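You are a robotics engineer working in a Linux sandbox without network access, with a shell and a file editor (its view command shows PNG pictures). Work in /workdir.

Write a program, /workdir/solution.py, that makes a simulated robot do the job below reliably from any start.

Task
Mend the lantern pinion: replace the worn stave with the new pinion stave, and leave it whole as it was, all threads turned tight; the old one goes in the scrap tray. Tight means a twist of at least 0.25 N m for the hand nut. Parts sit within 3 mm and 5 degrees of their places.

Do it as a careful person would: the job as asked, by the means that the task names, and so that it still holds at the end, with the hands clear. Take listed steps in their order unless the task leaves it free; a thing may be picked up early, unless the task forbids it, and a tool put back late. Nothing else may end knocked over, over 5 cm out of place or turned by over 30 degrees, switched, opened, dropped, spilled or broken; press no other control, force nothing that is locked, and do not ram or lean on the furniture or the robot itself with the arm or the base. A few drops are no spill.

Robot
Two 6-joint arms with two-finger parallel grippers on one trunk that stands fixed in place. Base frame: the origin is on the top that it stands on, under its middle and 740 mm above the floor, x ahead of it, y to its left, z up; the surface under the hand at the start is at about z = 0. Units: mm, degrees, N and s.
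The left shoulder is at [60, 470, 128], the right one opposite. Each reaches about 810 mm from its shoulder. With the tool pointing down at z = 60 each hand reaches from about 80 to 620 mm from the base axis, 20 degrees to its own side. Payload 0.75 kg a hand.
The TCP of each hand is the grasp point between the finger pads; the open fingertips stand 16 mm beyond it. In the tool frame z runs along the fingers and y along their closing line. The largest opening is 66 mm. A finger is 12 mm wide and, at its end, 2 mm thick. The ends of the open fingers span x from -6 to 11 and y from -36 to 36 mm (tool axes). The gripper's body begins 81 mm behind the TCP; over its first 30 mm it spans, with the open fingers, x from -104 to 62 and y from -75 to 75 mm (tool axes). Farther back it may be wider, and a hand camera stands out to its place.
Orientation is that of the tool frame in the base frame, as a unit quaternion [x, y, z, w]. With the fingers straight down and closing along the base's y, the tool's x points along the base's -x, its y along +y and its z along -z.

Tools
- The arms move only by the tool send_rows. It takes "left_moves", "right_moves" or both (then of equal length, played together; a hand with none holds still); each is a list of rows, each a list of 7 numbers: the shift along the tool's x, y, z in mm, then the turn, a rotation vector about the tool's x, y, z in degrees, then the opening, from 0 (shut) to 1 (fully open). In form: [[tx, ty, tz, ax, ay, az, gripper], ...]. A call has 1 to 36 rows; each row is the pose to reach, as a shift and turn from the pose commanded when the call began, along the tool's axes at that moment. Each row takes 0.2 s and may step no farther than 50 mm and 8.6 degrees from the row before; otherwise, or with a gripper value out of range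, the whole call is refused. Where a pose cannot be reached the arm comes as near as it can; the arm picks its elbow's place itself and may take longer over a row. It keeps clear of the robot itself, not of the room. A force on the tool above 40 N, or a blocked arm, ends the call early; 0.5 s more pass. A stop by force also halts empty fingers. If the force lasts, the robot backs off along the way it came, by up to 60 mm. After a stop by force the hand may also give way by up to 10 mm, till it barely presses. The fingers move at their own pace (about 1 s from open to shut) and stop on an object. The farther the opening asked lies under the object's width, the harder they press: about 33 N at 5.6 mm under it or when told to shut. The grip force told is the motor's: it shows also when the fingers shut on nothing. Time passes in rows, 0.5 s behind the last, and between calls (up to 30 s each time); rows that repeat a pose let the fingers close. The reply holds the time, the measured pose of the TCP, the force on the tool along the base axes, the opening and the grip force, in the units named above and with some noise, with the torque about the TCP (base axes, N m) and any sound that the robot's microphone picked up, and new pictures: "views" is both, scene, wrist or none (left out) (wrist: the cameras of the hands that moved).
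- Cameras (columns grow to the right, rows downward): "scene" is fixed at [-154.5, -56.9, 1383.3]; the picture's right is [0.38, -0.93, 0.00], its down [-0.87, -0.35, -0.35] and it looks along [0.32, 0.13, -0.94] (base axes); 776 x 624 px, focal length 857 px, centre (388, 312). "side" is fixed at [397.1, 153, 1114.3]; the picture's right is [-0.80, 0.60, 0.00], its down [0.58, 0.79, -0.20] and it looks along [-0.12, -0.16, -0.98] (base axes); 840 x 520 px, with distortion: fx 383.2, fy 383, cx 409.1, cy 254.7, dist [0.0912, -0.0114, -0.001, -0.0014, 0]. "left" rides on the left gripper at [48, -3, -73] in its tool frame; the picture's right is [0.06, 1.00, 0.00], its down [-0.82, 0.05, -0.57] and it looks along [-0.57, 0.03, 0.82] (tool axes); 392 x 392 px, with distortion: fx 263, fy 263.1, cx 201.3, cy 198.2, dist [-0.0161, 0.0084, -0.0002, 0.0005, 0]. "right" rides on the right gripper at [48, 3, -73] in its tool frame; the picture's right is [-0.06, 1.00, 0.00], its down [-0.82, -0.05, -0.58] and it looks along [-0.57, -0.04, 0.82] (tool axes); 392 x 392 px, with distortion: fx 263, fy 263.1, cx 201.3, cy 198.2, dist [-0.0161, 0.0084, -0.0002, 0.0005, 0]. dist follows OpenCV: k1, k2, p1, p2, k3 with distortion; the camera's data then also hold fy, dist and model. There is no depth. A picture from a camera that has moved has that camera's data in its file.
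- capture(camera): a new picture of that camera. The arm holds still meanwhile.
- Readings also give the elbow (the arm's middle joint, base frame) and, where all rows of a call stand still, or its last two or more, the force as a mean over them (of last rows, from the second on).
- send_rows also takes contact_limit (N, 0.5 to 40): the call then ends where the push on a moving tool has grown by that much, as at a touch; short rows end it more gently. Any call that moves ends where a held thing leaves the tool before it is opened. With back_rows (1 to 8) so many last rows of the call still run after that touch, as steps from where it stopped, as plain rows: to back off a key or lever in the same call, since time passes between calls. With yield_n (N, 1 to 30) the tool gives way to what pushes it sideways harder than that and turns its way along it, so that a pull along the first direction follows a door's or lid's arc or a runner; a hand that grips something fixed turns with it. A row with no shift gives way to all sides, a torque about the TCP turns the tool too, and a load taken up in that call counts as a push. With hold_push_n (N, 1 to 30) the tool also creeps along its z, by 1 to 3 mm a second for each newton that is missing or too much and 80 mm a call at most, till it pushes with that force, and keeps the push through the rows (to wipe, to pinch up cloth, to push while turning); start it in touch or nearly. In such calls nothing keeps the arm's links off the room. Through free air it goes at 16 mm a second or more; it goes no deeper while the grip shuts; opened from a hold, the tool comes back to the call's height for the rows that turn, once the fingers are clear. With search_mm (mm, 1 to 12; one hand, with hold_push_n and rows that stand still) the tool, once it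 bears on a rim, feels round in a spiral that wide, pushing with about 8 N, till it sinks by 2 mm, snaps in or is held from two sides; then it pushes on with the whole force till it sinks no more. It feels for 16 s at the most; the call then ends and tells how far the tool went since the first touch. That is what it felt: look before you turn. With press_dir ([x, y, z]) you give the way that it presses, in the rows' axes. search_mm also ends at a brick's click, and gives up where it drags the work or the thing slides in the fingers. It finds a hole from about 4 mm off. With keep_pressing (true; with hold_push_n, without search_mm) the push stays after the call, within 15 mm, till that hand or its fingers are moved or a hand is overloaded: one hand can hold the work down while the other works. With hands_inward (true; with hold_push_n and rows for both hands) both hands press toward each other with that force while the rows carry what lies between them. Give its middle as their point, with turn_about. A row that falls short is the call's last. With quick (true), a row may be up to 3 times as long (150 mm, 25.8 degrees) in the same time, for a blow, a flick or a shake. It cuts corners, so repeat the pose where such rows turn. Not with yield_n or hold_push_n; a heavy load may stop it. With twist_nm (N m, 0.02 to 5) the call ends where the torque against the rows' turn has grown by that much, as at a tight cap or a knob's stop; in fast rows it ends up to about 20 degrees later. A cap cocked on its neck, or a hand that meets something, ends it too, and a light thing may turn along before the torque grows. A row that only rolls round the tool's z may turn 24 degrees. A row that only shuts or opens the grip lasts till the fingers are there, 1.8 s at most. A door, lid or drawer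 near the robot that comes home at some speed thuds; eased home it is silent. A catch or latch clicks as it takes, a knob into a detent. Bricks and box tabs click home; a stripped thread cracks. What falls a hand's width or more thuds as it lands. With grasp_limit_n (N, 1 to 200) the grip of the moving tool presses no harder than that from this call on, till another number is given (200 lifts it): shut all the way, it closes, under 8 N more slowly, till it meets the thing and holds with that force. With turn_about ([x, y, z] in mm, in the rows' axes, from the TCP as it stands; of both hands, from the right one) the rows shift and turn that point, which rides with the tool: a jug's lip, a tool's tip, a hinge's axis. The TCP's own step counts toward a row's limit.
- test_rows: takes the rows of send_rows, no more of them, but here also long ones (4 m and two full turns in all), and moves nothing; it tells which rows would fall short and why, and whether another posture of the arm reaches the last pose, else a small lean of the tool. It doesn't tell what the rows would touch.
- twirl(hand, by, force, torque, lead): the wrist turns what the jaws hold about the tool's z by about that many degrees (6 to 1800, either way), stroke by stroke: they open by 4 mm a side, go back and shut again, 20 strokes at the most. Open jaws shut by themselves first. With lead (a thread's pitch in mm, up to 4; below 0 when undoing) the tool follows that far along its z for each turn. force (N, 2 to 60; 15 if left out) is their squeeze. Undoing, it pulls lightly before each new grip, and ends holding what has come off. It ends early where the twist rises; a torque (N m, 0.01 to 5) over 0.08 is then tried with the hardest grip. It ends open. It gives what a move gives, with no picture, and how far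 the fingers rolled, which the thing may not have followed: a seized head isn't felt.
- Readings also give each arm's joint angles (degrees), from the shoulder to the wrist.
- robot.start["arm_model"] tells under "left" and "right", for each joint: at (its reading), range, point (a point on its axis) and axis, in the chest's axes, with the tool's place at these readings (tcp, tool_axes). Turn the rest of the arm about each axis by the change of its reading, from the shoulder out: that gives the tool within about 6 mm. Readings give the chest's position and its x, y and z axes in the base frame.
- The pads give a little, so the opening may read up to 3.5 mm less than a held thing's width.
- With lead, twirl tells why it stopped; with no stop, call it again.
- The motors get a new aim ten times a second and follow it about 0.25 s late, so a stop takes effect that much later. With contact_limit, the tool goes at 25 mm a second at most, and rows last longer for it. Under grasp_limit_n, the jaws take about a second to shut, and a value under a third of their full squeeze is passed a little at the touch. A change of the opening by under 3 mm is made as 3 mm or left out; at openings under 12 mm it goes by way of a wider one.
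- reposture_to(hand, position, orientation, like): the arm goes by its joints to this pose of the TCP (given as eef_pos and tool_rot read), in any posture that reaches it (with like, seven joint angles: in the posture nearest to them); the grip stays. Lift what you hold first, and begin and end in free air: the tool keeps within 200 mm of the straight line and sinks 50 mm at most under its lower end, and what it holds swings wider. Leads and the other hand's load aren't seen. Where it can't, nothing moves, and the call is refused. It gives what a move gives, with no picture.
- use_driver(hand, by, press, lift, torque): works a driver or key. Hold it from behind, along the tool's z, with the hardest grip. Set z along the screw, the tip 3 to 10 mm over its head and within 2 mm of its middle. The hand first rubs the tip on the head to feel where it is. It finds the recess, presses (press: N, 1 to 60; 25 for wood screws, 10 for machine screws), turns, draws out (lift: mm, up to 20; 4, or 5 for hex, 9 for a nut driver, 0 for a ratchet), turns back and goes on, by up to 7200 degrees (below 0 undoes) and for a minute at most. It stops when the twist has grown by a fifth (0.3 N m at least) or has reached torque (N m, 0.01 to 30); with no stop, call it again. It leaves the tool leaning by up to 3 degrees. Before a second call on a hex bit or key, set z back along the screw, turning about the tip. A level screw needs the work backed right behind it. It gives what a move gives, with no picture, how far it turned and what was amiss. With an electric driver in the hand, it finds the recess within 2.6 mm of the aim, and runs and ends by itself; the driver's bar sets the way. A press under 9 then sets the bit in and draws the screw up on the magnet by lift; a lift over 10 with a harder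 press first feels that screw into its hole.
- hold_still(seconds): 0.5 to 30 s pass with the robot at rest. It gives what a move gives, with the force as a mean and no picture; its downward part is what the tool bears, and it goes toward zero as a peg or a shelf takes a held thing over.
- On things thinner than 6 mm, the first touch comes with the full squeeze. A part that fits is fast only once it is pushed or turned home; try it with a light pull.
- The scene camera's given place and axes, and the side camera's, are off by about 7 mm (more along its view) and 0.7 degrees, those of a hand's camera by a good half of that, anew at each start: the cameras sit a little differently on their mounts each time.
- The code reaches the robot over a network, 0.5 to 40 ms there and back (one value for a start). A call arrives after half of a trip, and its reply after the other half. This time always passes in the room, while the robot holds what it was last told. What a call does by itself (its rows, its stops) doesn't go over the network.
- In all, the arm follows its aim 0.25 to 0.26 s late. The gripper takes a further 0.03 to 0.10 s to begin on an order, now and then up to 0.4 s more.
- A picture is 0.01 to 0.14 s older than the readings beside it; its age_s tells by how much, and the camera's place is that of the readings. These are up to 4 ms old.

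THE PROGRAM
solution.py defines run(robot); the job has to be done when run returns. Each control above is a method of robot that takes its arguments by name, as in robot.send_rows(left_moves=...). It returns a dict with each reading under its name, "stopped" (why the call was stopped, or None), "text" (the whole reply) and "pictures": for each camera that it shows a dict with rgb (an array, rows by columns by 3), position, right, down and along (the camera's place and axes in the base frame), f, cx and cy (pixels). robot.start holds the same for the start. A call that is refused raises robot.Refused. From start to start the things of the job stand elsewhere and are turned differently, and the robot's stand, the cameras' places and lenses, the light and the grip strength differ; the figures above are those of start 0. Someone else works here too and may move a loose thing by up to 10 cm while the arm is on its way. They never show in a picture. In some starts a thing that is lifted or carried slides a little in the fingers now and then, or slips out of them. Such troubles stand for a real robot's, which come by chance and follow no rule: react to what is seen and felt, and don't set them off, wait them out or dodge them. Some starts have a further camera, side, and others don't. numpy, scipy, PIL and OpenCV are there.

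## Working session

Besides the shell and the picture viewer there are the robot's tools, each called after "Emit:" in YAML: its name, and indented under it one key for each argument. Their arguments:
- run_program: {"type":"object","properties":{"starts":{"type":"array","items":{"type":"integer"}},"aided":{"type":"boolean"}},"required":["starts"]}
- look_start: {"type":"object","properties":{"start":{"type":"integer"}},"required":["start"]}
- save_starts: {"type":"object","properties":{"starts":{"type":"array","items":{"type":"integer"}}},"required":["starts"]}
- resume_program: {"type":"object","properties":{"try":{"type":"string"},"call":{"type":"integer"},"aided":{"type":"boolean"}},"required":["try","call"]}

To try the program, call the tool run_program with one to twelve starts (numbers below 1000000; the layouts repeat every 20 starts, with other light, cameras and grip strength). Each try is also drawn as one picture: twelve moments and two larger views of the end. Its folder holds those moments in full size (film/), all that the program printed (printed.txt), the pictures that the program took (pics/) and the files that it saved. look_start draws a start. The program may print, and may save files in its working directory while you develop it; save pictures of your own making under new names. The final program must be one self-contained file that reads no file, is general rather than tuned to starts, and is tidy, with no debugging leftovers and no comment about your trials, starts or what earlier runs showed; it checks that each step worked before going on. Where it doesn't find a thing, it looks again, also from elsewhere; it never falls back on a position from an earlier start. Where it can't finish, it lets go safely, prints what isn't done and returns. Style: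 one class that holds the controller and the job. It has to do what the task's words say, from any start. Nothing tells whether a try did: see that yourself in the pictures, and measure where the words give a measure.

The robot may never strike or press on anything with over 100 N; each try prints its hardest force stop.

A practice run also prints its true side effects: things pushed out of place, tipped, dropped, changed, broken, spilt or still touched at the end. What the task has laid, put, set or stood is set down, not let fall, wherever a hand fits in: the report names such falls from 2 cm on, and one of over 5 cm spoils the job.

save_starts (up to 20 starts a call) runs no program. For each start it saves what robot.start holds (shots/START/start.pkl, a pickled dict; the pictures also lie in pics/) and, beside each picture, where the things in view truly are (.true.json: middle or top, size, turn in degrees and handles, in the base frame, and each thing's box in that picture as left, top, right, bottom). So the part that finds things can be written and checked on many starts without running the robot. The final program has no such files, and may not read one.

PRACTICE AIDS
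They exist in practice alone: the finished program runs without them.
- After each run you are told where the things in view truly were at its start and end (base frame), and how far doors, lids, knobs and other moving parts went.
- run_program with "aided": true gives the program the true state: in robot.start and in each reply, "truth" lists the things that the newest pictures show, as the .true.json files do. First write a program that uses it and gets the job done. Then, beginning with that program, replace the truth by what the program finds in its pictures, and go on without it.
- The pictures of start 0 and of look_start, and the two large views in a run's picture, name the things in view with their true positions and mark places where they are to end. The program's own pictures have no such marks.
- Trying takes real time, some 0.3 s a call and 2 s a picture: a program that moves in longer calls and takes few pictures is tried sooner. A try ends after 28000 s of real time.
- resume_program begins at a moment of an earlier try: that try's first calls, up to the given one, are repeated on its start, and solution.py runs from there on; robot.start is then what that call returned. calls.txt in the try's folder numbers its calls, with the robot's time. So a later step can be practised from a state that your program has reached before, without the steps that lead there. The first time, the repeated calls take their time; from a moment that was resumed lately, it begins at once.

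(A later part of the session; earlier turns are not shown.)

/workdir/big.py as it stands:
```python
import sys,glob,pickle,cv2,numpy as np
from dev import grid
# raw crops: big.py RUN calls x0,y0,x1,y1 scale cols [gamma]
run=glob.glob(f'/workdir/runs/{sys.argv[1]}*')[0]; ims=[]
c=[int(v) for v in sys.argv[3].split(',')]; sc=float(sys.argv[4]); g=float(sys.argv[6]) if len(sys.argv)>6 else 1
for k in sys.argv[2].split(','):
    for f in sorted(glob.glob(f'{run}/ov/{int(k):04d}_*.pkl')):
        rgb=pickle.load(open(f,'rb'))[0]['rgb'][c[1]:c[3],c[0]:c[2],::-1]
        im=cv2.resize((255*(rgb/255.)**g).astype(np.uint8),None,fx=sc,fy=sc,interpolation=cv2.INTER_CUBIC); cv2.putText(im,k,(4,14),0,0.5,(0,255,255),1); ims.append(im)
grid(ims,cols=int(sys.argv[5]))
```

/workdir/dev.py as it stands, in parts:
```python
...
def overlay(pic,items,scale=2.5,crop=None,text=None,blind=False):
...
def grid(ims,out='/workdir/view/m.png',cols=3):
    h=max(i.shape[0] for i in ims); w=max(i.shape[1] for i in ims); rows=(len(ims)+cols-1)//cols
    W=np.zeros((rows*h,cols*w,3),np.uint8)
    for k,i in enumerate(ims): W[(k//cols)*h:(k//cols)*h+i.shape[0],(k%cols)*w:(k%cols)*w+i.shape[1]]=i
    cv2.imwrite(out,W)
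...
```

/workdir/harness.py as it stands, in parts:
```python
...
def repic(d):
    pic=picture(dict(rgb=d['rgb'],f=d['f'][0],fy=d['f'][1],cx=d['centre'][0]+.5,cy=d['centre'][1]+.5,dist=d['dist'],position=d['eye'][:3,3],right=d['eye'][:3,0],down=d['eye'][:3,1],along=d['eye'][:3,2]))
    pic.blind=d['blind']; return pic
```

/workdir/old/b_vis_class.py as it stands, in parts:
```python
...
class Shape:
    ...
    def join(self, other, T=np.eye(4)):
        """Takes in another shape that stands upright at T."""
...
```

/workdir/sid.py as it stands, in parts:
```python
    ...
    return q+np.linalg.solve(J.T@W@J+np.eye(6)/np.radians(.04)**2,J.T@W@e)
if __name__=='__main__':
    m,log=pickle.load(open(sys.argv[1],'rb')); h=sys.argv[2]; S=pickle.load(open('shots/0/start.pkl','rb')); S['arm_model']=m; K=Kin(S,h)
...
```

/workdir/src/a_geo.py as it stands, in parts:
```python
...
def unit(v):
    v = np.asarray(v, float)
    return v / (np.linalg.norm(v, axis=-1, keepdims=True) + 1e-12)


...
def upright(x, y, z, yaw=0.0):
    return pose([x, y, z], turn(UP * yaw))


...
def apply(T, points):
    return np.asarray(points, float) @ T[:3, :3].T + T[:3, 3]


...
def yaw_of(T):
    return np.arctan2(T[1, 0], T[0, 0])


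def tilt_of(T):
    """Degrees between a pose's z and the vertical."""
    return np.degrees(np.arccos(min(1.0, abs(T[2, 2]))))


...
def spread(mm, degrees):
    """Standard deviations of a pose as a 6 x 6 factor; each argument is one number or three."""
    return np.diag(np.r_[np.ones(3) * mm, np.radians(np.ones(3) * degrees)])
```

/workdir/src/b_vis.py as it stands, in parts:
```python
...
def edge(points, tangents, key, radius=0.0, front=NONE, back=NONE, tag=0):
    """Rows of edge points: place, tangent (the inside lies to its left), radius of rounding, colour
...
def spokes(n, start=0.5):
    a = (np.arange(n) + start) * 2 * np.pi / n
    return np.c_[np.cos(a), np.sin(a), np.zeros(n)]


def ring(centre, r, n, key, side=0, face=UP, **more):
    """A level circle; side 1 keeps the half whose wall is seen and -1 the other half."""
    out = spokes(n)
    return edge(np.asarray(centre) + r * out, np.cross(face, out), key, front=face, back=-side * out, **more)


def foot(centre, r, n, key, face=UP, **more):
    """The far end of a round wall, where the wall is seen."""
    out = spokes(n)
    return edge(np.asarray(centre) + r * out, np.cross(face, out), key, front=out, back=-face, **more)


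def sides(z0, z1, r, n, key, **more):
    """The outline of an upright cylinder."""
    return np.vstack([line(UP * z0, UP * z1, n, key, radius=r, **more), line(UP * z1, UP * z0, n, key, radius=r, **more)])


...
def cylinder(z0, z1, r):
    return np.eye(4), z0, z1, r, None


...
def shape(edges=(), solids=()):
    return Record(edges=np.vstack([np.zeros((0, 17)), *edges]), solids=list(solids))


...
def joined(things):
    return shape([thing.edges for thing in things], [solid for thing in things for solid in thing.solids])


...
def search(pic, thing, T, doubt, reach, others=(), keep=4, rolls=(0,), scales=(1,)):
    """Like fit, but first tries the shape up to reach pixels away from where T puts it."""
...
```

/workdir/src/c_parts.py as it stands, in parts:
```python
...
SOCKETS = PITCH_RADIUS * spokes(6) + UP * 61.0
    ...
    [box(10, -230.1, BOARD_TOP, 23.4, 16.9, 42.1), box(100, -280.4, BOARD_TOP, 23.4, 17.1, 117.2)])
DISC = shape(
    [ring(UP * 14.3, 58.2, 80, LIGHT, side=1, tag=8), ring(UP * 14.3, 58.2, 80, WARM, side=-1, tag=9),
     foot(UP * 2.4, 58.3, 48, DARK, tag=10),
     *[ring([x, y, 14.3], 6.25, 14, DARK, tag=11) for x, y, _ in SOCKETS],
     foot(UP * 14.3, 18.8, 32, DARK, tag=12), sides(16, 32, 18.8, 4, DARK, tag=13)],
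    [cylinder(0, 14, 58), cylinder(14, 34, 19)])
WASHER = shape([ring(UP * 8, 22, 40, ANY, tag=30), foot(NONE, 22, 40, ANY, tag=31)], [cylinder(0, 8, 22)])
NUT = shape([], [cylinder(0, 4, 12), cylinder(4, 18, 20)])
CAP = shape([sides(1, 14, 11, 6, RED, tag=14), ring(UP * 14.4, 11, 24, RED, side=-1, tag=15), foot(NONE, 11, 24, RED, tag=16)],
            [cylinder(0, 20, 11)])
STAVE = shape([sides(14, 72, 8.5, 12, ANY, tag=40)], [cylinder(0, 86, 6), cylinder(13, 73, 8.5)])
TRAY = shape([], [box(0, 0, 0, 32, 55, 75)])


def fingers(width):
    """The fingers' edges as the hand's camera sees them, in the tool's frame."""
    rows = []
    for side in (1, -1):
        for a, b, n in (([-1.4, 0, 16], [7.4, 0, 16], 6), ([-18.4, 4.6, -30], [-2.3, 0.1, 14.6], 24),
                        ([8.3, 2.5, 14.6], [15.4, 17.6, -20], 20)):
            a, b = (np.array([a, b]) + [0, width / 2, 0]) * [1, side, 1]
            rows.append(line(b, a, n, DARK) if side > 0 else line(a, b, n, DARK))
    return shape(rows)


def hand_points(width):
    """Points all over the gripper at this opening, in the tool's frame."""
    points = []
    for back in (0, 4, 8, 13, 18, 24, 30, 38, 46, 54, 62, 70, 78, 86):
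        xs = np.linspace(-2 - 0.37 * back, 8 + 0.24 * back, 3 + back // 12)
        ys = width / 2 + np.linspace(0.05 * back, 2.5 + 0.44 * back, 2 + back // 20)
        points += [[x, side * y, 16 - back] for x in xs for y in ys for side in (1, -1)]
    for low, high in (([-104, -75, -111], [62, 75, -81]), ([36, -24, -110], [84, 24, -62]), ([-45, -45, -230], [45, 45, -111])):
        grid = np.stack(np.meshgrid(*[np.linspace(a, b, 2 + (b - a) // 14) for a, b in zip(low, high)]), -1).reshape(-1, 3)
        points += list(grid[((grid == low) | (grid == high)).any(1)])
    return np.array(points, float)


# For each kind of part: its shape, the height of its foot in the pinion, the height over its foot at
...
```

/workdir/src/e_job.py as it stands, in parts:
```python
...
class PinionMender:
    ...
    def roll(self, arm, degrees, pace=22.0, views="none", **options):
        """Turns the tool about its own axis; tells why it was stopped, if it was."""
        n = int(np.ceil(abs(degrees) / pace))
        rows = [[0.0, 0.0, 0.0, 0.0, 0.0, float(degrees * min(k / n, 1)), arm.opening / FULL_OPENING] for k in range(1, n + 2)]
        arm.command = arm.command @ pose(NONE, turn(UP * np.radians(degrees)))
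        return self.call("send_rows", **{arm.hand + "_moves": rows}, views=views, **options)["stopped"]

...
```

Emit:
resume_program:
  try: "012_start0"
  call: 213
  aided: true

```text
start 0: the program ran to its end; ended at 424 s after 199 calls; force stops 0; side effects: none; picture: runs/013_start0/film.png
truly, at the start (base frame, mm): pinion stave middle [300.0, -245.0, 55.0], turned -90.0 degrees; pinion stave middle [290.0, -81.0, 104.0], turned -90.0 degrees; pinion stave middle [326.0, -60.0, 104.0], turned -90.0 degrees; pinion stave middle [326.0, -19.0, 104.0], turned -90.0 degrees; pinion stave middle [290.0, 1.0, 104.0], turned -90.0 degrees; pinion stave middle [255.0, -19.0, 104.0], turned -90.0 degrees; top disc middle [290.0, -40.0, 151.0], turned -90.0 degrees; thick washer middle [290.0, -40.0, 172.0], turned -90.0 degrees; hand nut middle [290.0, -40.0, 185.0], turned -90.0 degrees; thread cap middle [290.0, -40.0, 206.0], turned -90.0 degrees; worn stave middle [255.0, -60.0, 104.0], turned -90.0 degrees; scrap tray top [260.0, 230.0, 16.0], turned -90.0 degrees; pinion stand middle [290.0, -40.0, 109.0], turned -90.0 degrees; pinion repair board middle [345.0, -40.0, 12.0], turned -90.0 degrees; scrap tray middle [260.0, 230.0, 28.0], turned -90.0 degrees
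truly, at the end (base frame, mm): pinion stave middle [300.0, -245.0, 55.0], turned -90.0 degrees; pinion stave middle [291.0, -80.0, 104.0], turned -88.0 degrees; pinion stave middle [327.0, -59.0, 104.0], turned -87.0 degrees; pinion stave middle [327.0, -18.0, 104.0], turned -88.0 degrees; pinion stave middle [291.0, 2.0, 104.0], turned -88.0 degrees; pinion stave middle [256.0, -19.0, 104.0], turned -84.0 degrees; top disc middle [304.0, -409.0, 29.0], turned -127.0 degrees; thick washer middle [221.0, -273.0, 16.0], turned -108.0 degrees; hand nut middle [295.0, -174.0, 21.0], turned -10.0 degrees; thread cap middle [208.0, -202.0, 22.0], turned -91.0 degrees; worn stave middle [255.0, -60.0, 104.0], turned -89.0 degrees; scrap tray top [260.0, 230.0, 16.0], turned -90.0 degrees; pinion stand middle [291.0, -39.0, 109.0], turned -90.0 degrees; scrap tray middle [260.0, 230.0, 28.0], turned -90.0 degrees; pinion repair board middle [345.0, -40.0, 12.0], turned -90.0 degrees; pinion leaflet middle [643.0, 222.0, 133.0], turned -90.0 degrees
{'disc': ('DISC', array([290., -40., 134.]), True), 'washer': ('WASHER', array([290., -40., 168.]), False), 'nut': ('NUT', array([290., -40., 176.]), False), 'cap': ('CAP', array([ 208.41, -202.56,   11.17]), False), 'new': ('STAVE', array([ 300. , -245.1,   12. ]), False), 's0': ('STAVE', array([325.59, -19.45,  61.  ]), False), 's1': ('STAVE', array([290. ,   1.1,  61. ]), False), 's2': ('STAVE', array([254.41, -19.45,  61.  ]), False), 's3': ('STAVE', array([254.41, -60.55,  61.  ]), False), 's4': ('STAVE', array([290. , -81.1,  61. ]), False), 's5': ('STAVE', array([325.59, -60.55,  61.  ]), False)}
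MARK nutdown 238
MARK washershut 260
MARK washerdown 317
MARK discshut 343
MARK discdown 411
```

```bash
cd /workdir; grep -v "  steer" runs/013_start0/log.txt | cut -c1-220
```

```text
[214 249s] look right 205 211 moved [-0.27 -0.28 -0.19] strain 1.1
[215 252s] look right 63 70 moved [ 0.43  0.06 -0.14] strain 1.2
[233 265s] True
[234 266s] look right 31 39 moved [0. 0. 0.] strain 1.3
[234 266s] down tool [ 295.  -174.3   29.1] w 33.9 32.6 F [ 2.6  2.9 18.1] held [ 295.4 -174.1   11.2] [([295.0, -174.0, 21.0], -10.0, 0)]
[236 268s] look right 36 47 moved [0. 0. 0.] strain 1.3
[237 270s] look right 65 81 moved [0.08 0.08 0.16] strain 0.8
[237 270s] [([295.0, -174.0, 21.0], -10.0, 0)] [ 295.4 -174.1   12. ]
[238 272s] look right 290 304 moved [-0.02 -0.14 -0.03] strain 0.7
[238 272s] MARK nutdown call 238
[238 272s] grip option washer [13.1  0.  20. ] 48
[239 275s] look right 148 161 moved [-0.16  0.15  0.06] strain 0.9
[240 276s] look right 144 154 moved [ 0.13 -0.03  0.06] strain 0.6
[249 283s] True
[250 283s] look right 137 150 moved [0.07 0.07 0.05] strain 0.6
[256 288s] True
[257 289s] look right 131 143 moved [-0.01  0.07 -0.04] strain 0.8
[258 289s] look left 279 378 moved [ 0.01  0.01 -0.  ] strain 0.3
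[260 292s] look right 125 134 moved [ 0.1   0.   -0.01] strain 0.6
[260 292s] shut tool [289.1 -41.1 183.7] w 40.0 32.7 F [-0.8 -0.2  3.7] held [289.7 -40.  167.9] [([290.0, -40.0, 172.0], -98.0, 0)]
[260 292s] MARK washershut call 260
[276 304s] True
[277 305s] look right 124 132 moved [ 0.44  0.12 -0.13] strain 3.0
[278 305s] look left 278 383 moved [-0.05 -0.12  0.06] strain 2.6
[278 305s] lifted tool [290.7 -40.  206.2] w 40.0 32.6 F [-2.4 -5.7 -3.7] held [291.3 -39.  190.4] [([292.0, -38.0, 194.0], -97.0, 1)]
[290 314s] True
[291 315s] look right 127 143 moved [ 0.3   0.04 -0.09] strain 2.4
[292 316s] look left 287 382 moved [-0.05 -0.12  0.05] strain 2.6
[292 316s] off tool [288.9 -40.5 235.9] w 40.0 32.7 F [-1.2 -1.1 -8.7] held [289.6 -39.4 220.1] [([290.0, -39.0, 224.0], -97.0, 0)]
[293 319s] look right 236 255 moved [ 0.68 -0.08  0.48] strain 2.2
[294 321s] look right 82 102 moved [ 0.18  0.21 -0.24] strain 1.2
[312 335s] False
[313 335s] look right 47 79 moved [0. 0. 0.] strain 1.3
[313 335s] down tool [ 220.2 -274.6   29. ] w 39.9 32.6 F [-15.9  -8.8  27.2] held [ 221.2 -273.5   13.2] [([221.0, -273.0, 18.0], -109.0, 1)]
[315 338s] look right 83 121 moved [-0.12  0.1  -0.29] strain 0.9
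[316 340s] look right 105 131 moved [-0.12 -0.02 -0.07] strain 1.2
[316 340s] [([221.0, -273.0, 16.0], -108.0, 0)] [ 221.2  -273.52   12.  ]
[317 342s] look right 343 376 moved [0.28 0.09 0.2 ] strain 1.2
[317 342s] MARK washerdown call 317
[317 342s] grip option disc [ 7.1 15.  20. ] 46
[318 346s] look right 157 167 moved [ 0.83 -0.05 -0.09] strain 3.0
[319 347s] look right 154 163 moved [ 0.24  0.29 -0.01] strain 1.7
[330 355s] True
[331 356s] look right 152 165 moved [ 0.53  0.32 -0.04] strain 1.9
[339 361s] True
[340 362s] look right 126 142 moved [ 0.16  0.16 -0.04] strain 0.9
[341 363s] look left 272 382 moved [-0.04 -0.1   0.04] strain 2.5
[343 365s] look right 17 18 moved [0. 0. 0.] strain 0.7
[343 365s] shut tool [289.6 -39.7 169.5] w 36.1 32.8 F [1.4 2.2 5.8] held [289.6 -39.9 134. ] [([291.0, -38.0, 151.0], -88.0, 0)]
[343 365s] MARK discshut call 343
[364 380s] True
[365 381s] look right 22 24 moved [0. 0. 0.] strain 0.4
[366 382s] look left 170 202 moved [-0.02 -0.08  0.02] strain 2.4
[366 382s] lifted tool [291.  -40.  190.2] w 34.6 33.8 F [ 8.5 15.3 -1.3] held [290.7 -40.3 154.7] [([292.0, -38.0, 172.0], -80.0, 4)]
[385 396s] True
[386 396s] look right 16 16 moved [0. 0. 0.] strain 0.3
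[387 397s] look left 173 204 moved [-0.01 -0.07  0.02] strain 2.4
[387 397s] off tool [290.4 -40.6 250.9] w 34.6 33.1 F [ -4.   -7.8 -11.3] held [290.3 -40.6 215.4] [([292.0, -38.0, 233.0], -80.0, 0)]
[388 401s] look right 30 32 moved [0. 0. 0.] strain 1.9
[389 404s] look right 31 34 moved [0. 0. 0.] strain 1.2
[406 416s] True
[407 416s] look right 49 49 moved [ 0.13 -0.65 -0.  ] strain 1.4
[407 416s] down tool [ 302.4 -409.5   46.8] w 34.6 32.9 F [-4.9 -2.6 24.8] held [ 302.8 -409.2   11.3] [([304.0, -409.0, 29.0], -127.0, 0)]
[409 420s] look right 140 203 moved [ 1.1   0.14 -0.45] strain 2.0
[410 421s] look right 154 234 moved [ 0.08  0.   -0.08] strain 0.7
[410 421s] [([304.0, -409.0, 29.0], -127.0, 0)] [ 302.84 -409.21   12.  ]
[411 424s] look right 219 253 moved [ 0.12 -0.08 -0.12] strain 1.1
[411 424s] MARK discdown call 411
[412 424s] look left 226 303 moved [ 0.   -0.08  0.01] strain 3.0
```

```bash
cd /workdir; python big.py 013 215,237,240,257,260,277,291,294,316,340,343,365,386,389,410,411 0,0,392,392 1.0 4 0.8; grep "steer" runs/013_start0/log.txt | sed -n '1,19p;35,52p;107,130p' | cut -c1-120
```

```text
[215 252s]   steer [ -1.9  -1.4 -39.1] [-1.1  0.7 -0.2] [0.5 1.5 5.5]
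[216 253s]   steer [ -1.4   0.2 -36.5] [-1.   0.8 -0.1] [3.  1.8 5.2]
[217 253s]   steer [ -0.    0.7 -31.9] [-0.3  0.7 -0. ] [-0.7 -2.8  1.8]
[218 254s]   steer [  0.1   0.5 -29.4] [-0.1  0.5 -0.1] [ 0.8 -0.6  4.3]
[219 255s]   steer [ -0.6  -0.6 -27.3] [-0.2  0.6 -0.1] [2.1 1.6 5.9]
[220 255s]   steer [ -0.6  -1.  -25.2] [-0.3  0.7 -0.1] [1.4 2.8 5.4]
[221 256s]   steer [ -0.8  -1.1 -22.1] [-0.3  0.7 -0.1] [2.2 1.6 6.1]
[222 257s]   steer [ -0.5  -1.7 -19.2] [-0.3  0.7 -0.1] [2.3 2.1 5.3]
[223 258s]   steer [ -0.1  -1.2 -15.3] [-0.2  0.6 -0.1] [1.7 2.2 4.8]
[224 258s]   steer [  0.6  -0.3 -13. ] [-0.3  0.6 -0.1] [1.4 3.  5.2]
[225 259s]   steer [ 0.5 -0.4 -9.7] [-0.3  0.6 -0.1] [1.7 3.1 6. ]
[226 260s]   steer [ 0.5 -0.2 -6.9] [-0.2  0.6 -0.1] [1.7 2.9 5. ]
[227 260s]   steer [ 0.4 -0.4 -4.6] [-0.3  0.7 -0.1] [1.4 2.4 5.1]
[228 261s]   steer [ 0.3 -0.4 -2.3] [-0.3  0.6 -0.1] [1.1 2.6 4.7]
[229 262s]   steer [ 0.2 -0.5 -1. ] [-0.2  0.6 -0.1] [0.6 1.5 5.4]
[230 263s]   steer [-0.1 -0.8 -0.3] [-0.3  0.6 -0. ] [1.  2.5 9.5]
[231 263s]   steer [-0.1 -0.8 -0.3] [-0.3  0.6 -0.1] [ 3.3  4.4 13.4]
[232 264s]   steer [-0.2 -0.9 -0.1] [-0.4  0.7 -0.1] [ 3.  4. 14.]
[233 265s]   steer [-0.3 -0.9  0.3] [-0.5  0.8 -0.1] [ 1.4  2.3 17. ]
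[255 287s]   steer [-0.8 -0.1 -2.9] [-0.6  0.7  0.1] [1.3 3.7 6.8]
[256 288s]   steer [ 0.3 -0.1 -1.2] [-0.7  0.4  0.1] [0.7 4.1 7.6]
[260 292s]   steer [ 0.6  0.5 22.2] [-0.2  0.1  0. ] [-0.8 -0.2  3.7]
[261 293s]   steer [ 0.7  1.3 22. ] [-0.1 -0.  -0. ] [ -7.8 -12.   -6. ]
[262 294s]   steer [ 0.6  1.2 19.3] [ 0.1 -0.1 -0. ] [ -8.2 -15.1  -7.9]
[263 294s]   steer [ 0.4  0.7 16.5] [ 0.1 -0.1 -0. ] [ -8.5 -14.6  -6.1]
[264 295s]   steer [ 0.4  0.5 14.3] [ 0.3 -0.2 -0. ] [ -8.7 -15.8  -7.7]
[265 296s]   steer [ 0.4  0.7 12.4] [ 0.3 -0.2 -0. ] [ -9.2 -15.8  -8.5]
[266 296s]   steer [0.3 0.5 9.7] [ 0.4 -0.2 -0.1] [ -9.7 -15.7  -7.5]
[267 297s]   steer [0.3 0.7 7.8] [ 0.7 -0.4 -0. ] [-10.8 -19.4  -9.8]
[268 298s]   steer [0.4 0.8 7.3] [ 0.8 -0.5  0. ] [-10.8 -18.1 -10.1]
[269 299s]   steer [0.5 0.5 6. ] [ 0.7 -0.6 -0. ] [-4.7 -7.4 -2.5]
[270 299s]   steer [0.5 0.4 5.9] [ 0.7 -0.7 -0. ] [ -9.8 -17.2 -10.9]
[271 300s]   steer [0.6 0.3 3. ] [ 0.7 -0.7 -0.1] [-13.6 -22.  -12.7]
[272 301s]   steer [0.6 0.3 1.9] [ 0.7 -0.7 -0.1] [-10.1 -16.8  -9.1]
[273 302s]   steer [0.6 0.2 1.8] [ 0.7 -0.7 -0.2] [-11.3 -17.2 -10.9]
[274 302s]   steer [0.5 0.2 1.6] [ 0.7 -0.7 -0. ] [ -9.  -17.2  -9.5]
[275 303s]   steer [-0.   0.3  0.5] [ 0.9 -0.3 -0.2] [ -9.2 -15.2 -10.2]
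[343 365s]   steer [ 0.1 -1.1 18.9] [-0.4  0.2 -0.4] [1.4 2.2 5.8]
[344 366s]   steer [ 0.1 -1.  18.9] [-0.4  0.2 -0.4] [-0.8  1.   1.1]
[345 366s]   steer [ 0.7 -0.2 19. ] [-0.2  0.  -0.3] [-3.8 -4.5 -2. ]
[346 367s]   steer [ 1.   1.4 18. ] [ 0.2 -0.2 -0.1] [-5.6 -6.3 -7.4]
[347 368s]   steer [ 0.7  1.9 15.7] [ 0.4 -0.3 -0.2] [ -7.5 -11.1 -10.9]
[348 369s]   steer [ 0.6  1.8 12.4] [ 0.5 -0.3 -0.3] [ -8.4 -13.2  -9.9]
[349 369s]   steer [-0.   0.9  7.8] [ 0.5 -0.2 -0.5] [ -9.2 -16.   -9.1]
[350 370s]   steer [-0.3  1.   5.3] [ 0.7 -0.3 -0.5] [ -8.6 -16.8  -9.5]
[351 371s]   steer [-0.   0.7  3.7] [ 0.7 -0.3 -0.6] [-10.1 -17.  -10.9]
[352 372s]   steer [0.1 0.6 2.5] [ 0.7 -0.3 -0.5] [-10.  -17.3  -9. ]
[353 372s]   steer [-0.   0.5  1.6] [ 0.8 -0.3 -0.6] [-10.3 -18.8 -10.8]
[354 373s]   steer [0.1 0.5 1.4] [ 1.1 -0.5 -0.5] [-11.4 -17.  -10.2]
[355 374s]   steer [0.2 0.5 1.4] [ 1.  -0.6 -0.5] [-3.4 -6.  -0.7]
[356 374s]   steer [0.2 0.4 1.4] [ 0.8 -0.9 -0.6] [-2.5 -4.1 -1.2]
[357 375s]   steer [-0.2 -1.1  1.9] [ 0.4 -0.8 -0.5] [3.7 4.4 3.2]
[358 376s]   steer [-0.3 -1.2  2. ] [ 0.3 -0.6 -0.6] [5.6 8.5 5.5]
[359 377s]   steer [-0.3 -1.3  2. ] [ 0.3 -0.6 -0.6] [5.7 7.4 2.5]
[360 378s]   steer [-0.3 -1.3  2. ] [ 0.3 -0.6 -0.6] [ 4.3  6.9 -0.2]
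[361 378s]   steer [-0.3 -1.3  1.9] [ 0.3 -0.5 -0.6] [ 6.8 13.8 -0.4]
[362 379s]   steer [-0.3 -1.3  1.8] [ 0.2 -0.5 -0.6] [ 5.1  9.4 -2.9]
[363 380s]   steer [-0.4 -1.2  1.6] [ 0.2 -0.5 -0.6] [ 3.9 10.2 -5. ]
[364 380s]   steer [-1.  -0.9 -1.7] [-0.1 -0.3 -0.6] [ 9.4 16.2 -0.5]
[366 382s]   steer [-1.  -0.6 58.2] [-0.1 -0.3 -0.6] [ 8.5 15.3 -1.3]
[367 383s]   steer [-0.6 -0.5 57.9] [-0.1 -0.3 -0.6] [ 7.4 16.4 -5. ]
```

View /workdir/view/m.png

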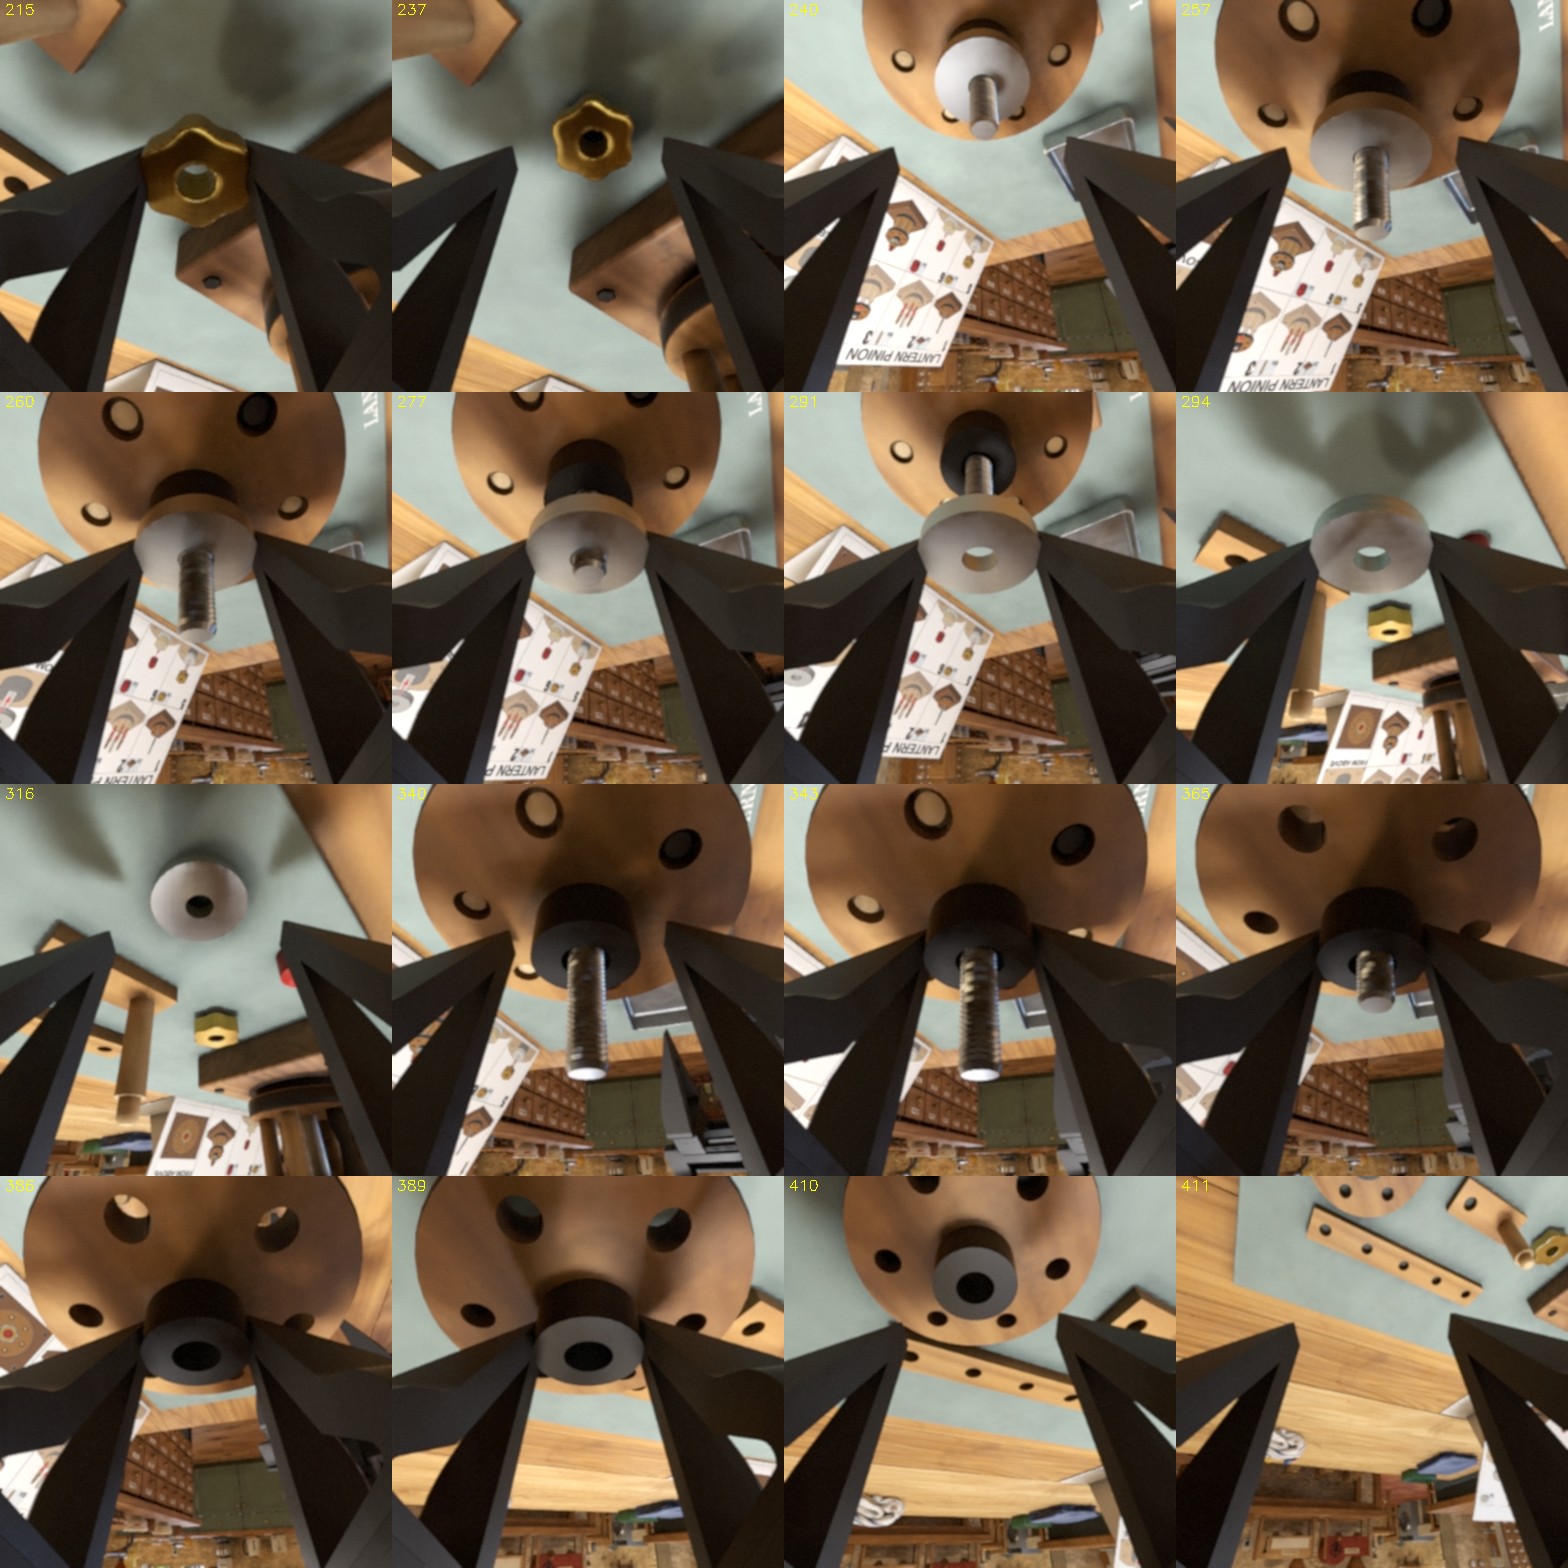

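```bash
cd /workdir; python big.py 013 215,237,291,294,316,389 120,80,270,240 3.4 3 0.75; cp view/m.png view/a.png; python big.py 013 258,292,366,387,412 90,40,310,380 1.4 5 0.7; python -c "
import cv2; from dev import grid
a,b=cv2.imread('view/a.png'),cv2.imread('view/m.png'); import numpy as np
w=max(a.shape[1],b.shape[1]); cv2.imwrite('view/m.png',np.vstack([np.pad(x,((0,0),(0,w-x.shape[1]),(0,0))) for x in (a,b)]))"
```

```text
(no output)
```

View /workdir/view/m.png

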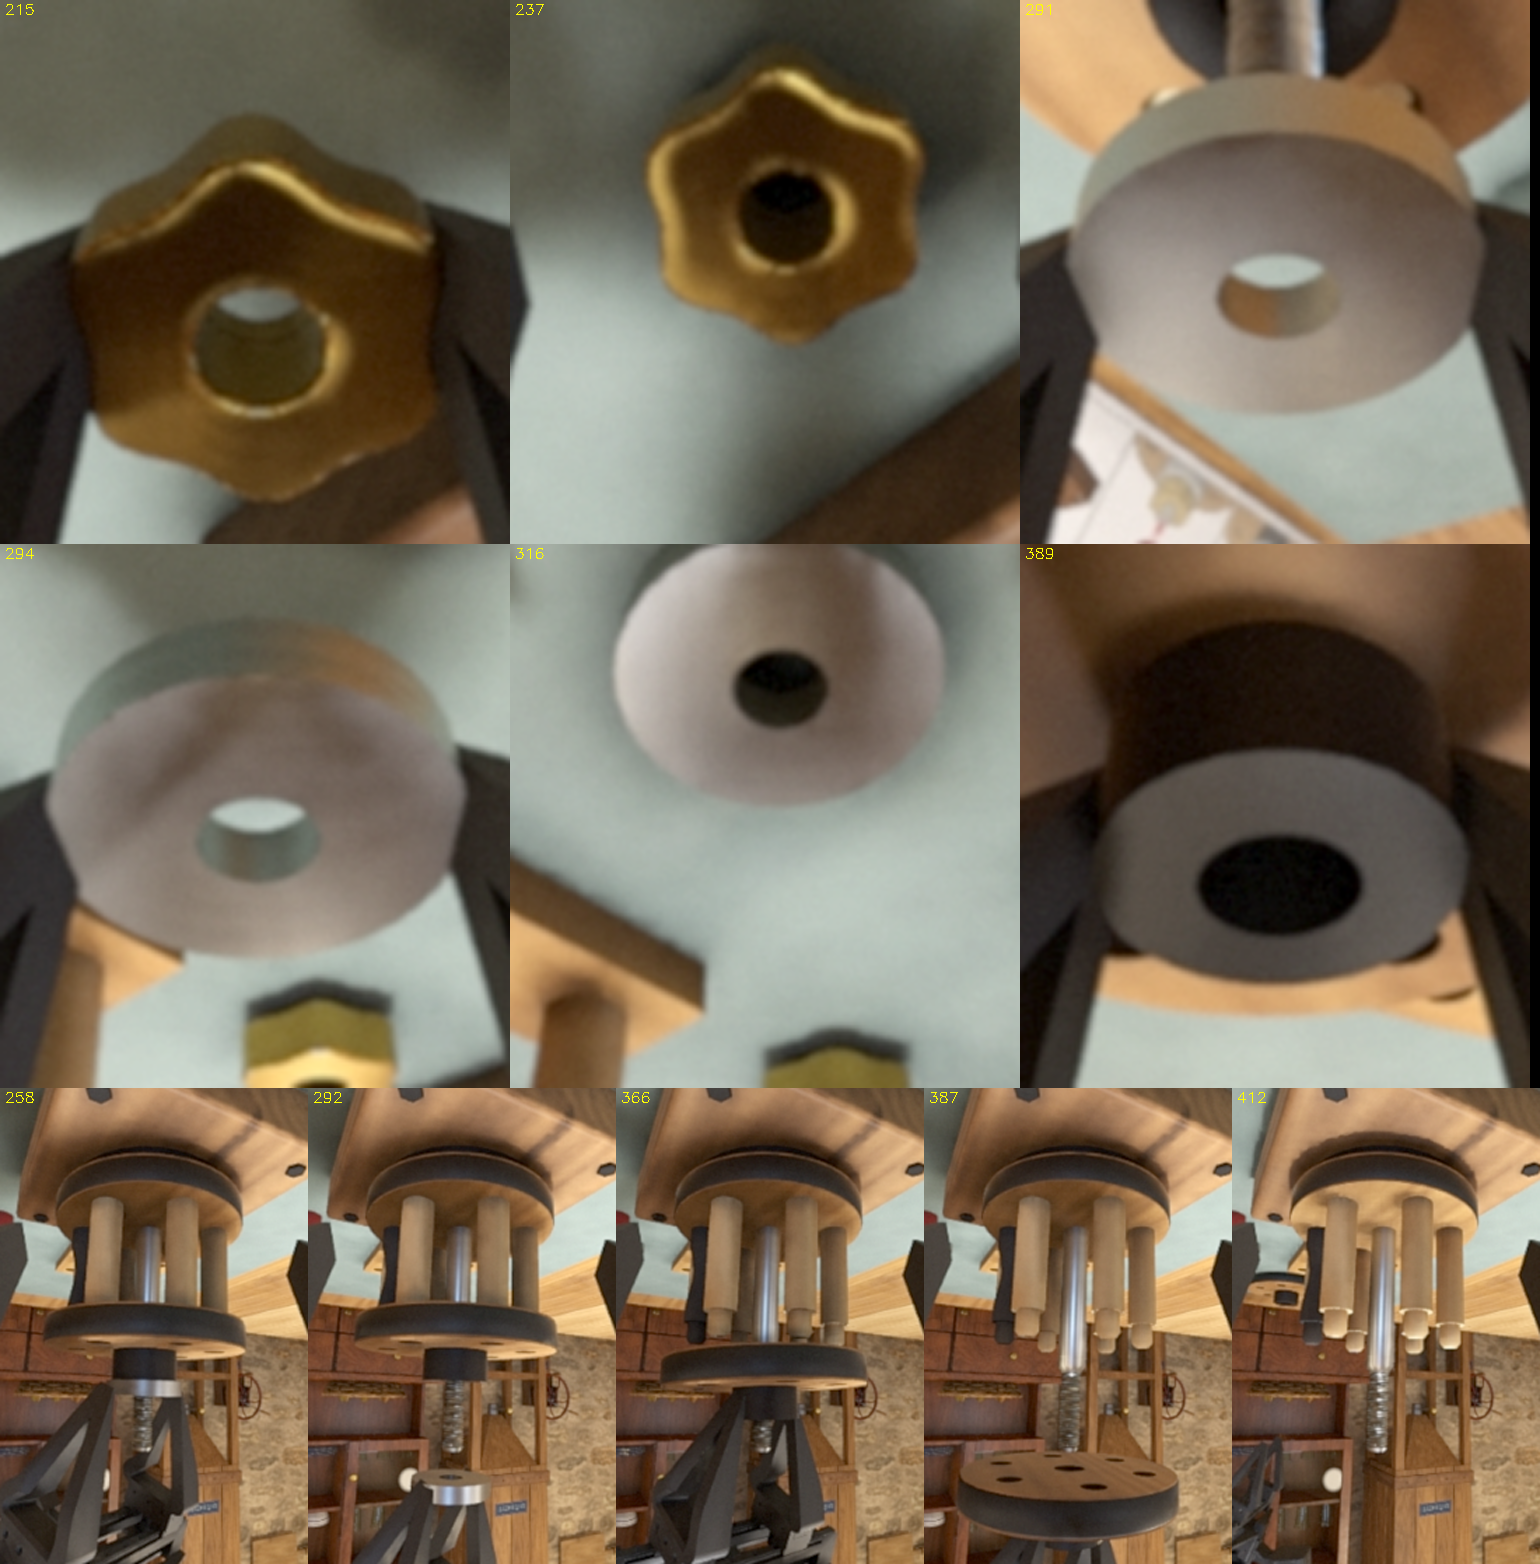

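```bash
cd /workdir; python - <<'E'
p='src/c_parts.py'; s=open(p).read()
a=s.index("DISC = shape("); b=s.index("def fingers(")
s=s[:a]+'''DISC = shape(
    [ring(UP * 14.3, 58.2, 80, LIGHT, side=1, tag=8), ring(UP * 14.3, 58.2, 80, WARM, side=-1, tag=9),
     foot(UP * 2.4, 58.3, 48, DARK, tag=10), foot(UP * 12, 58.3, 48, DARK, face=-UP, tag=19),
     *[ring([x, y, 14.3], 6.25, 14, DARK, tag=11) for x, y, _ in SOCKETS],
     *[ring([x, y, 0], 6.25, 10, DARK, face=-UP, tag=42) for x, y, _ in SOCKETS],
     foot(UP * 14.3, 18.8, 32, DARK, tag=12), sides(16, 32, 18.8, 4, DARK, tag=13)],
    [cylinder(0, 14, 58), cylinder(14, 34, 19)])
HUB_TOP = shape([ring(UP * 34, 18.8, 32, ANY, tag=17), ring(UP * 34, 8.5, 20, DARK, tag=18)])
WASHER = shape([ring(UP * 8, 22, 48, ANY, tag=30), foot(NONE, 22, 40, ANY, tag=31), ring(UP * 8, 6.5, 16, ANY, tag=32),
                ring(NONE, 22, 48, ANY, face=-UP, tag=33), foot(UP * 8, 22, 40, ANY, face=-UP, tag=34),
                sides(1, 7, 22, 3, ANY, tag=35)], [cylinder(0, 8, 22)])


def lobes(z, face, key, side=0, wall=False, tag=0):
    """The hand nut's six lobes at one height; like ring, or with wall like foot."""
    out = spokes(72)
    points = out * (18.1 + 1.9 * np.cos(6 * np.arctan2(out[:, 1], out[:, 0])))[:, None]
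    along = unit(np.roll(points, -1, 0) - np.roll(points, 1, 0))
    normal = np.cross(along, UP)
    front, back = (normal, -face) if wall else (face, -side * normal)
    return edge(points + UP * z, along * face[2], key, front=front, back=back, tag=tag)


NUT = shape([lobes(17.6, UP, ANY, side=-1, tag=36), lobes(16.8, UP, ANY, side=1, tag=37), lobes(4, UP, ANY, wall=True, tag=38),
             ring(UP * 18, 6.2, 16, DARK, tag=39), lobes(17.6, -UP, ANY, wall=True, tag=43), lobes(4, -UP, ANY, side=-1, tag=44),
             sides(6, 16, 18.5, 4, ANY, tag=45)[:0]],
            [cylinder(0, 4, 12), cylinder(4, 18, 16.5)])
CAP = shape([sides(1, 14, 11, 6, RED, tag=14), ring(UP * 14.4, 11, 24, RED, side=-1, tag=15), foot(NONE, 11, 24, RED, tag=16)],
            [cylinder(0, 20, 11)])
STAVE = shape([sides(15, 71, 8.5, 12, ANY, tag=40), sides(2, 12, 5.7, 3, ANY, tag=41), sides(74, 84, 5.7, 3, ANY, tag=41),
               foot(UP * 13, 8.5, 14, ANY, tag=46), ring(UP * 73, 8.5, 14, ANY, tag=47), ring(UP * 86, 4.2, 10, ANY, side=-1, tag=48),
               foot(UP * 86, 4.2, 10, ANY, face=-UP, tag=49), foot(NONE, 4.2, 10, ANY, tag=50)],
              [cylinder(0, 86, 5.7), cylinder(13, 73, 8.5)])
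SHAFT = shape([sides(80, 160, 7.8, 10, ANY, tag=51), sides(170, 203, 6, 8, ANY, tag=52)], [cylinder(74, 165, 7.8), cylinder(165, 206, 6)])
TRAY = shape([], [box(0, 0, 0, 32, 55, 75)])


'''+s[b:]
open(p,'w').write(s)
E
cat > shapefit.py <<'E'
from harness import *
def load(run,call):
    f=sorted(glob.glob(f'/workdir/runs/{run}*/ov/{call:04d}_*.pkl'))[0]; d,parts,W,arms=pickle.load(open(f,'rb')); return repic(d),parts,W,arms
def test(run,call,thing,T,doubt=spread(2,3),others=(),reach=9,crop=None,scale=3.4,gam=0.75):
    pic,parts,W,arms=load(run,call)
    if callable(T): T=T(parts,W,arms)
    if callable(others): others=others(parts,W,arms)
    f=search(pic,thing,T,doubt,reach,others); f=fit(pic,thing,f.T,doubt,others,reaches=(3,2.5))
    idx,pts,px,nr,pl,w,miss=pic.last; dist=np.linalg.norm(apply(f.T,pts)-pic.eye[:3,3],axis=1); tags=thing.edges[idx,16]
    g=gap(T,f.T)
    print(call,f.good,f.seen,'T',f.T[:3,3].round(1),'yaw',np.degrees(yaw_of(f.T)).round(1),'tilt',tilt_of(f.T).round(1),'moved',g[:3].round(1),np.degrees(g[3:]).round(1))
    print('    ',' '.join(f'{int(t)}:{np.median((miss*dist/263)[(tags==t)&(w>0)]):+.2f}({((tags==t)&(w>0)&(abs(miss)<1)).sum()}/{(tags==t).sum()})' for t in np.unique(tags) if ((tags==t)&(w>0)).any()))
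    pic.rgb=(255*(pic.rgb/255.)**gam).astype(np.uint8)
    if crop is None: c=np.round((px.min(0)+px.max(0))/2); crop=[c[0]-75,c[1]-75,c[0]+75,c[1]+75]
    return overlay(pic,[(thing,f.T,others)],scale,crop,str(call))
held=lambda n,h='right': (lambda P,W,A: A[h][0]@P[n][1])
lying=lambda n: (lambda P,W,A: P[n][0])
if __name__=='__main__':
    ims=[test('013',215,NUT,held('nut')),test('013',237,NUT,lying('nut'),spread([2,2,.2],[.2,.2,5])),test('011',178,NUT,upright(290,-40,186.2,np.radians(30)),spread([1,1,1],[.2,.2,5]),[cylinder(0,0,1)]),
         test('013',260,WASHER,held('washer')),test('013',277,WASHER,held('washer')),test('013',291,WASHER,held('washer')),test('013',294,WASHER,held('washer')),test('013',316,WASHER,lying('washer'),spread([2,2,.2],.2)),test('013',292,WASHER,held('washer'))]
    grid(ims,cols=3)
    D=joined([DISC,HUB_TOP])
    for c in (343,365,366,386,387,389): test('013',c,D,held('disc'),spread(2,[4,4,8]),reach=15)
E
python shapefit.py
```

```text
215 24 81 T [ 295.9 -175.    53.7] yaw 73.4 tilt 4.3 moved [-1.5  0.6  3.2] [-2.9 -1.6 -5.4]
     36:+0.04(4/30) 37:+0.02(7/16) 38:-0.29(1/19) 39:+0.01(12/16)
237 40 116 T [ 294.5 -174.1   12. ] yaw 79.8 tilt 0.0 moved [-0.2  0.8  0. ] [-0.  -0.   1.2]
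     36:+0.17(12/44) 37:+0.15(10/28) 38:+0.00(8/28) 39:+0.35(10/16)
178 53 112 T [289.9 -39.6 185.4] yaw 28.9 tilt 0.0 moved [ 0.1  0.4 -0.8] [-0.  -0.  -1.1]
     36:+0.00(28/46) 37:+0.26(12/26) 38:+0.01(11/24) 39:+0.75(2/16)
260 47 63 T [290.1 -39.6 167. ] yaw 0.0 tilt 0.4 moved [ 0.3  0.4 -0.9] [0.  0.4 0. ]
     30:-0.05(24/32) 31:+0.03(12/15) 32:+0.14(11/16)
277 51 64 T [291.6 -38.8 189.3] yaw -0.1 tilt 1.0 moved [ 0.3  0.3 -0.9] [-0.2  0.2  0. ]
     30:-0.03(29/32) 31:+0.03(15/16) 32:+0.08(7/16)
291 56 64 T [290.  -39.1 218.6] yaw -0.2 tilt 0.8 moved [ 0.5  0.5 -1.1] [-0.1 -0.2  0. ]
     30:-0.02(29/32) 31:+0.00(13/16) 32:+0.16(14/16)
294 61 64 T [ 222.1 -272.3   46.1] yaw -11.7 tilt 1.4 moved [ 0.5  0.6 -1.3] [ 0.1 -0.  -0. ]
     30:-0.02(29/32) 31:-0.02(16/16) 32:+0.11(16/16)
316 78 87 T [ 220.7 -273.1   11.6] yaw -11.7 tilt 0.2 moved [-0.6  0.3 -0.4] [-0.2  0.1  0. ]
     30:-0.19(46/48) 31:+0.07(12/17) 32:-0.18(16/16) 35:-0.36(4/6)
292 59 73 T [291.  -38.9 218.7] yaw -0.2 tilt 0.7 moved [ 1.4  0.6 -1.4] [-0.3  0.2  0. ]
     33:-0.10(40/48) 34:+0.14(13/19) 35:-0.02(6/6)
343 99 147 T [289.8 -39.2 134.3] yaw 2.2 tilt 0.2 moved [0.2 0.7 0.3] [ 0.2 -0.1  2.2]
     9:+0.01(30/41) 11:-0.01(46/51) 12:-0.01(13/13) 13:-0.20(1/1) 17:-0.32(5/21) 18:-0.24(4/20)
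365 51 144 T [290.9 -40.2 154.1] yaw 1.2 tilt 2.9 moved [ 0.2  0.  -0.4] [-2.6 -0.3  1.1]
     8:-0.66(0/1) 9:+0.08(26/43) 11:+0.03(3/46) 12:-0.52(0/13) 13:-0.12(1/1) 17:-0.33(12/20) 18:+0.10(9/20)
366 65 198 T [286.6 -42.5 154.1] yaw -4.2 tilt 0.3 moved [-4.2 -2.1 -0.6] [ 0.6 -0.3 -4.3]
     8:+0.37(6/33) 9:+0.10(20/38) 10:+0.89(0/20) 11:-1.02(25/84) 12:-0.41(12/15) 13:+0.23(2/8)
386 70 143 T [291.4 -38.8 214.2] yaw 0.3 tilt 1.2 moved [ 1.   1.9 -0.7] [ 0.5 -1.1  0.2]
     9:+0.07(28/42) 11:+0.19(6/48) 12:-0.71(3/13) 13:-0.32(1/1) 17:-0.13(12/19) 18:-0.10(20/20)
387 48 80 T [291.8 -36.6 213.9] yaw 6.2 tilt 0.6 moved [ 1.4  4.  -1.5] [-0.1 -0.7  6.1]
     19:+0.59(5/20) 42:+0.13(43/60)
389 77 150 T [ 303.9 -409.    47.4] yaw -44.4 tilt 1.6 moved [ 0.5  1.4 -0.3] [ 0.5 -0.6  2.7]
     9:+0.09(31/43) 11:+0.01(9/52) 12:-0.48(2/13) 13:-0.11(1/1) 17:-0.09(14/21) 18:-0.22(20/20)
```

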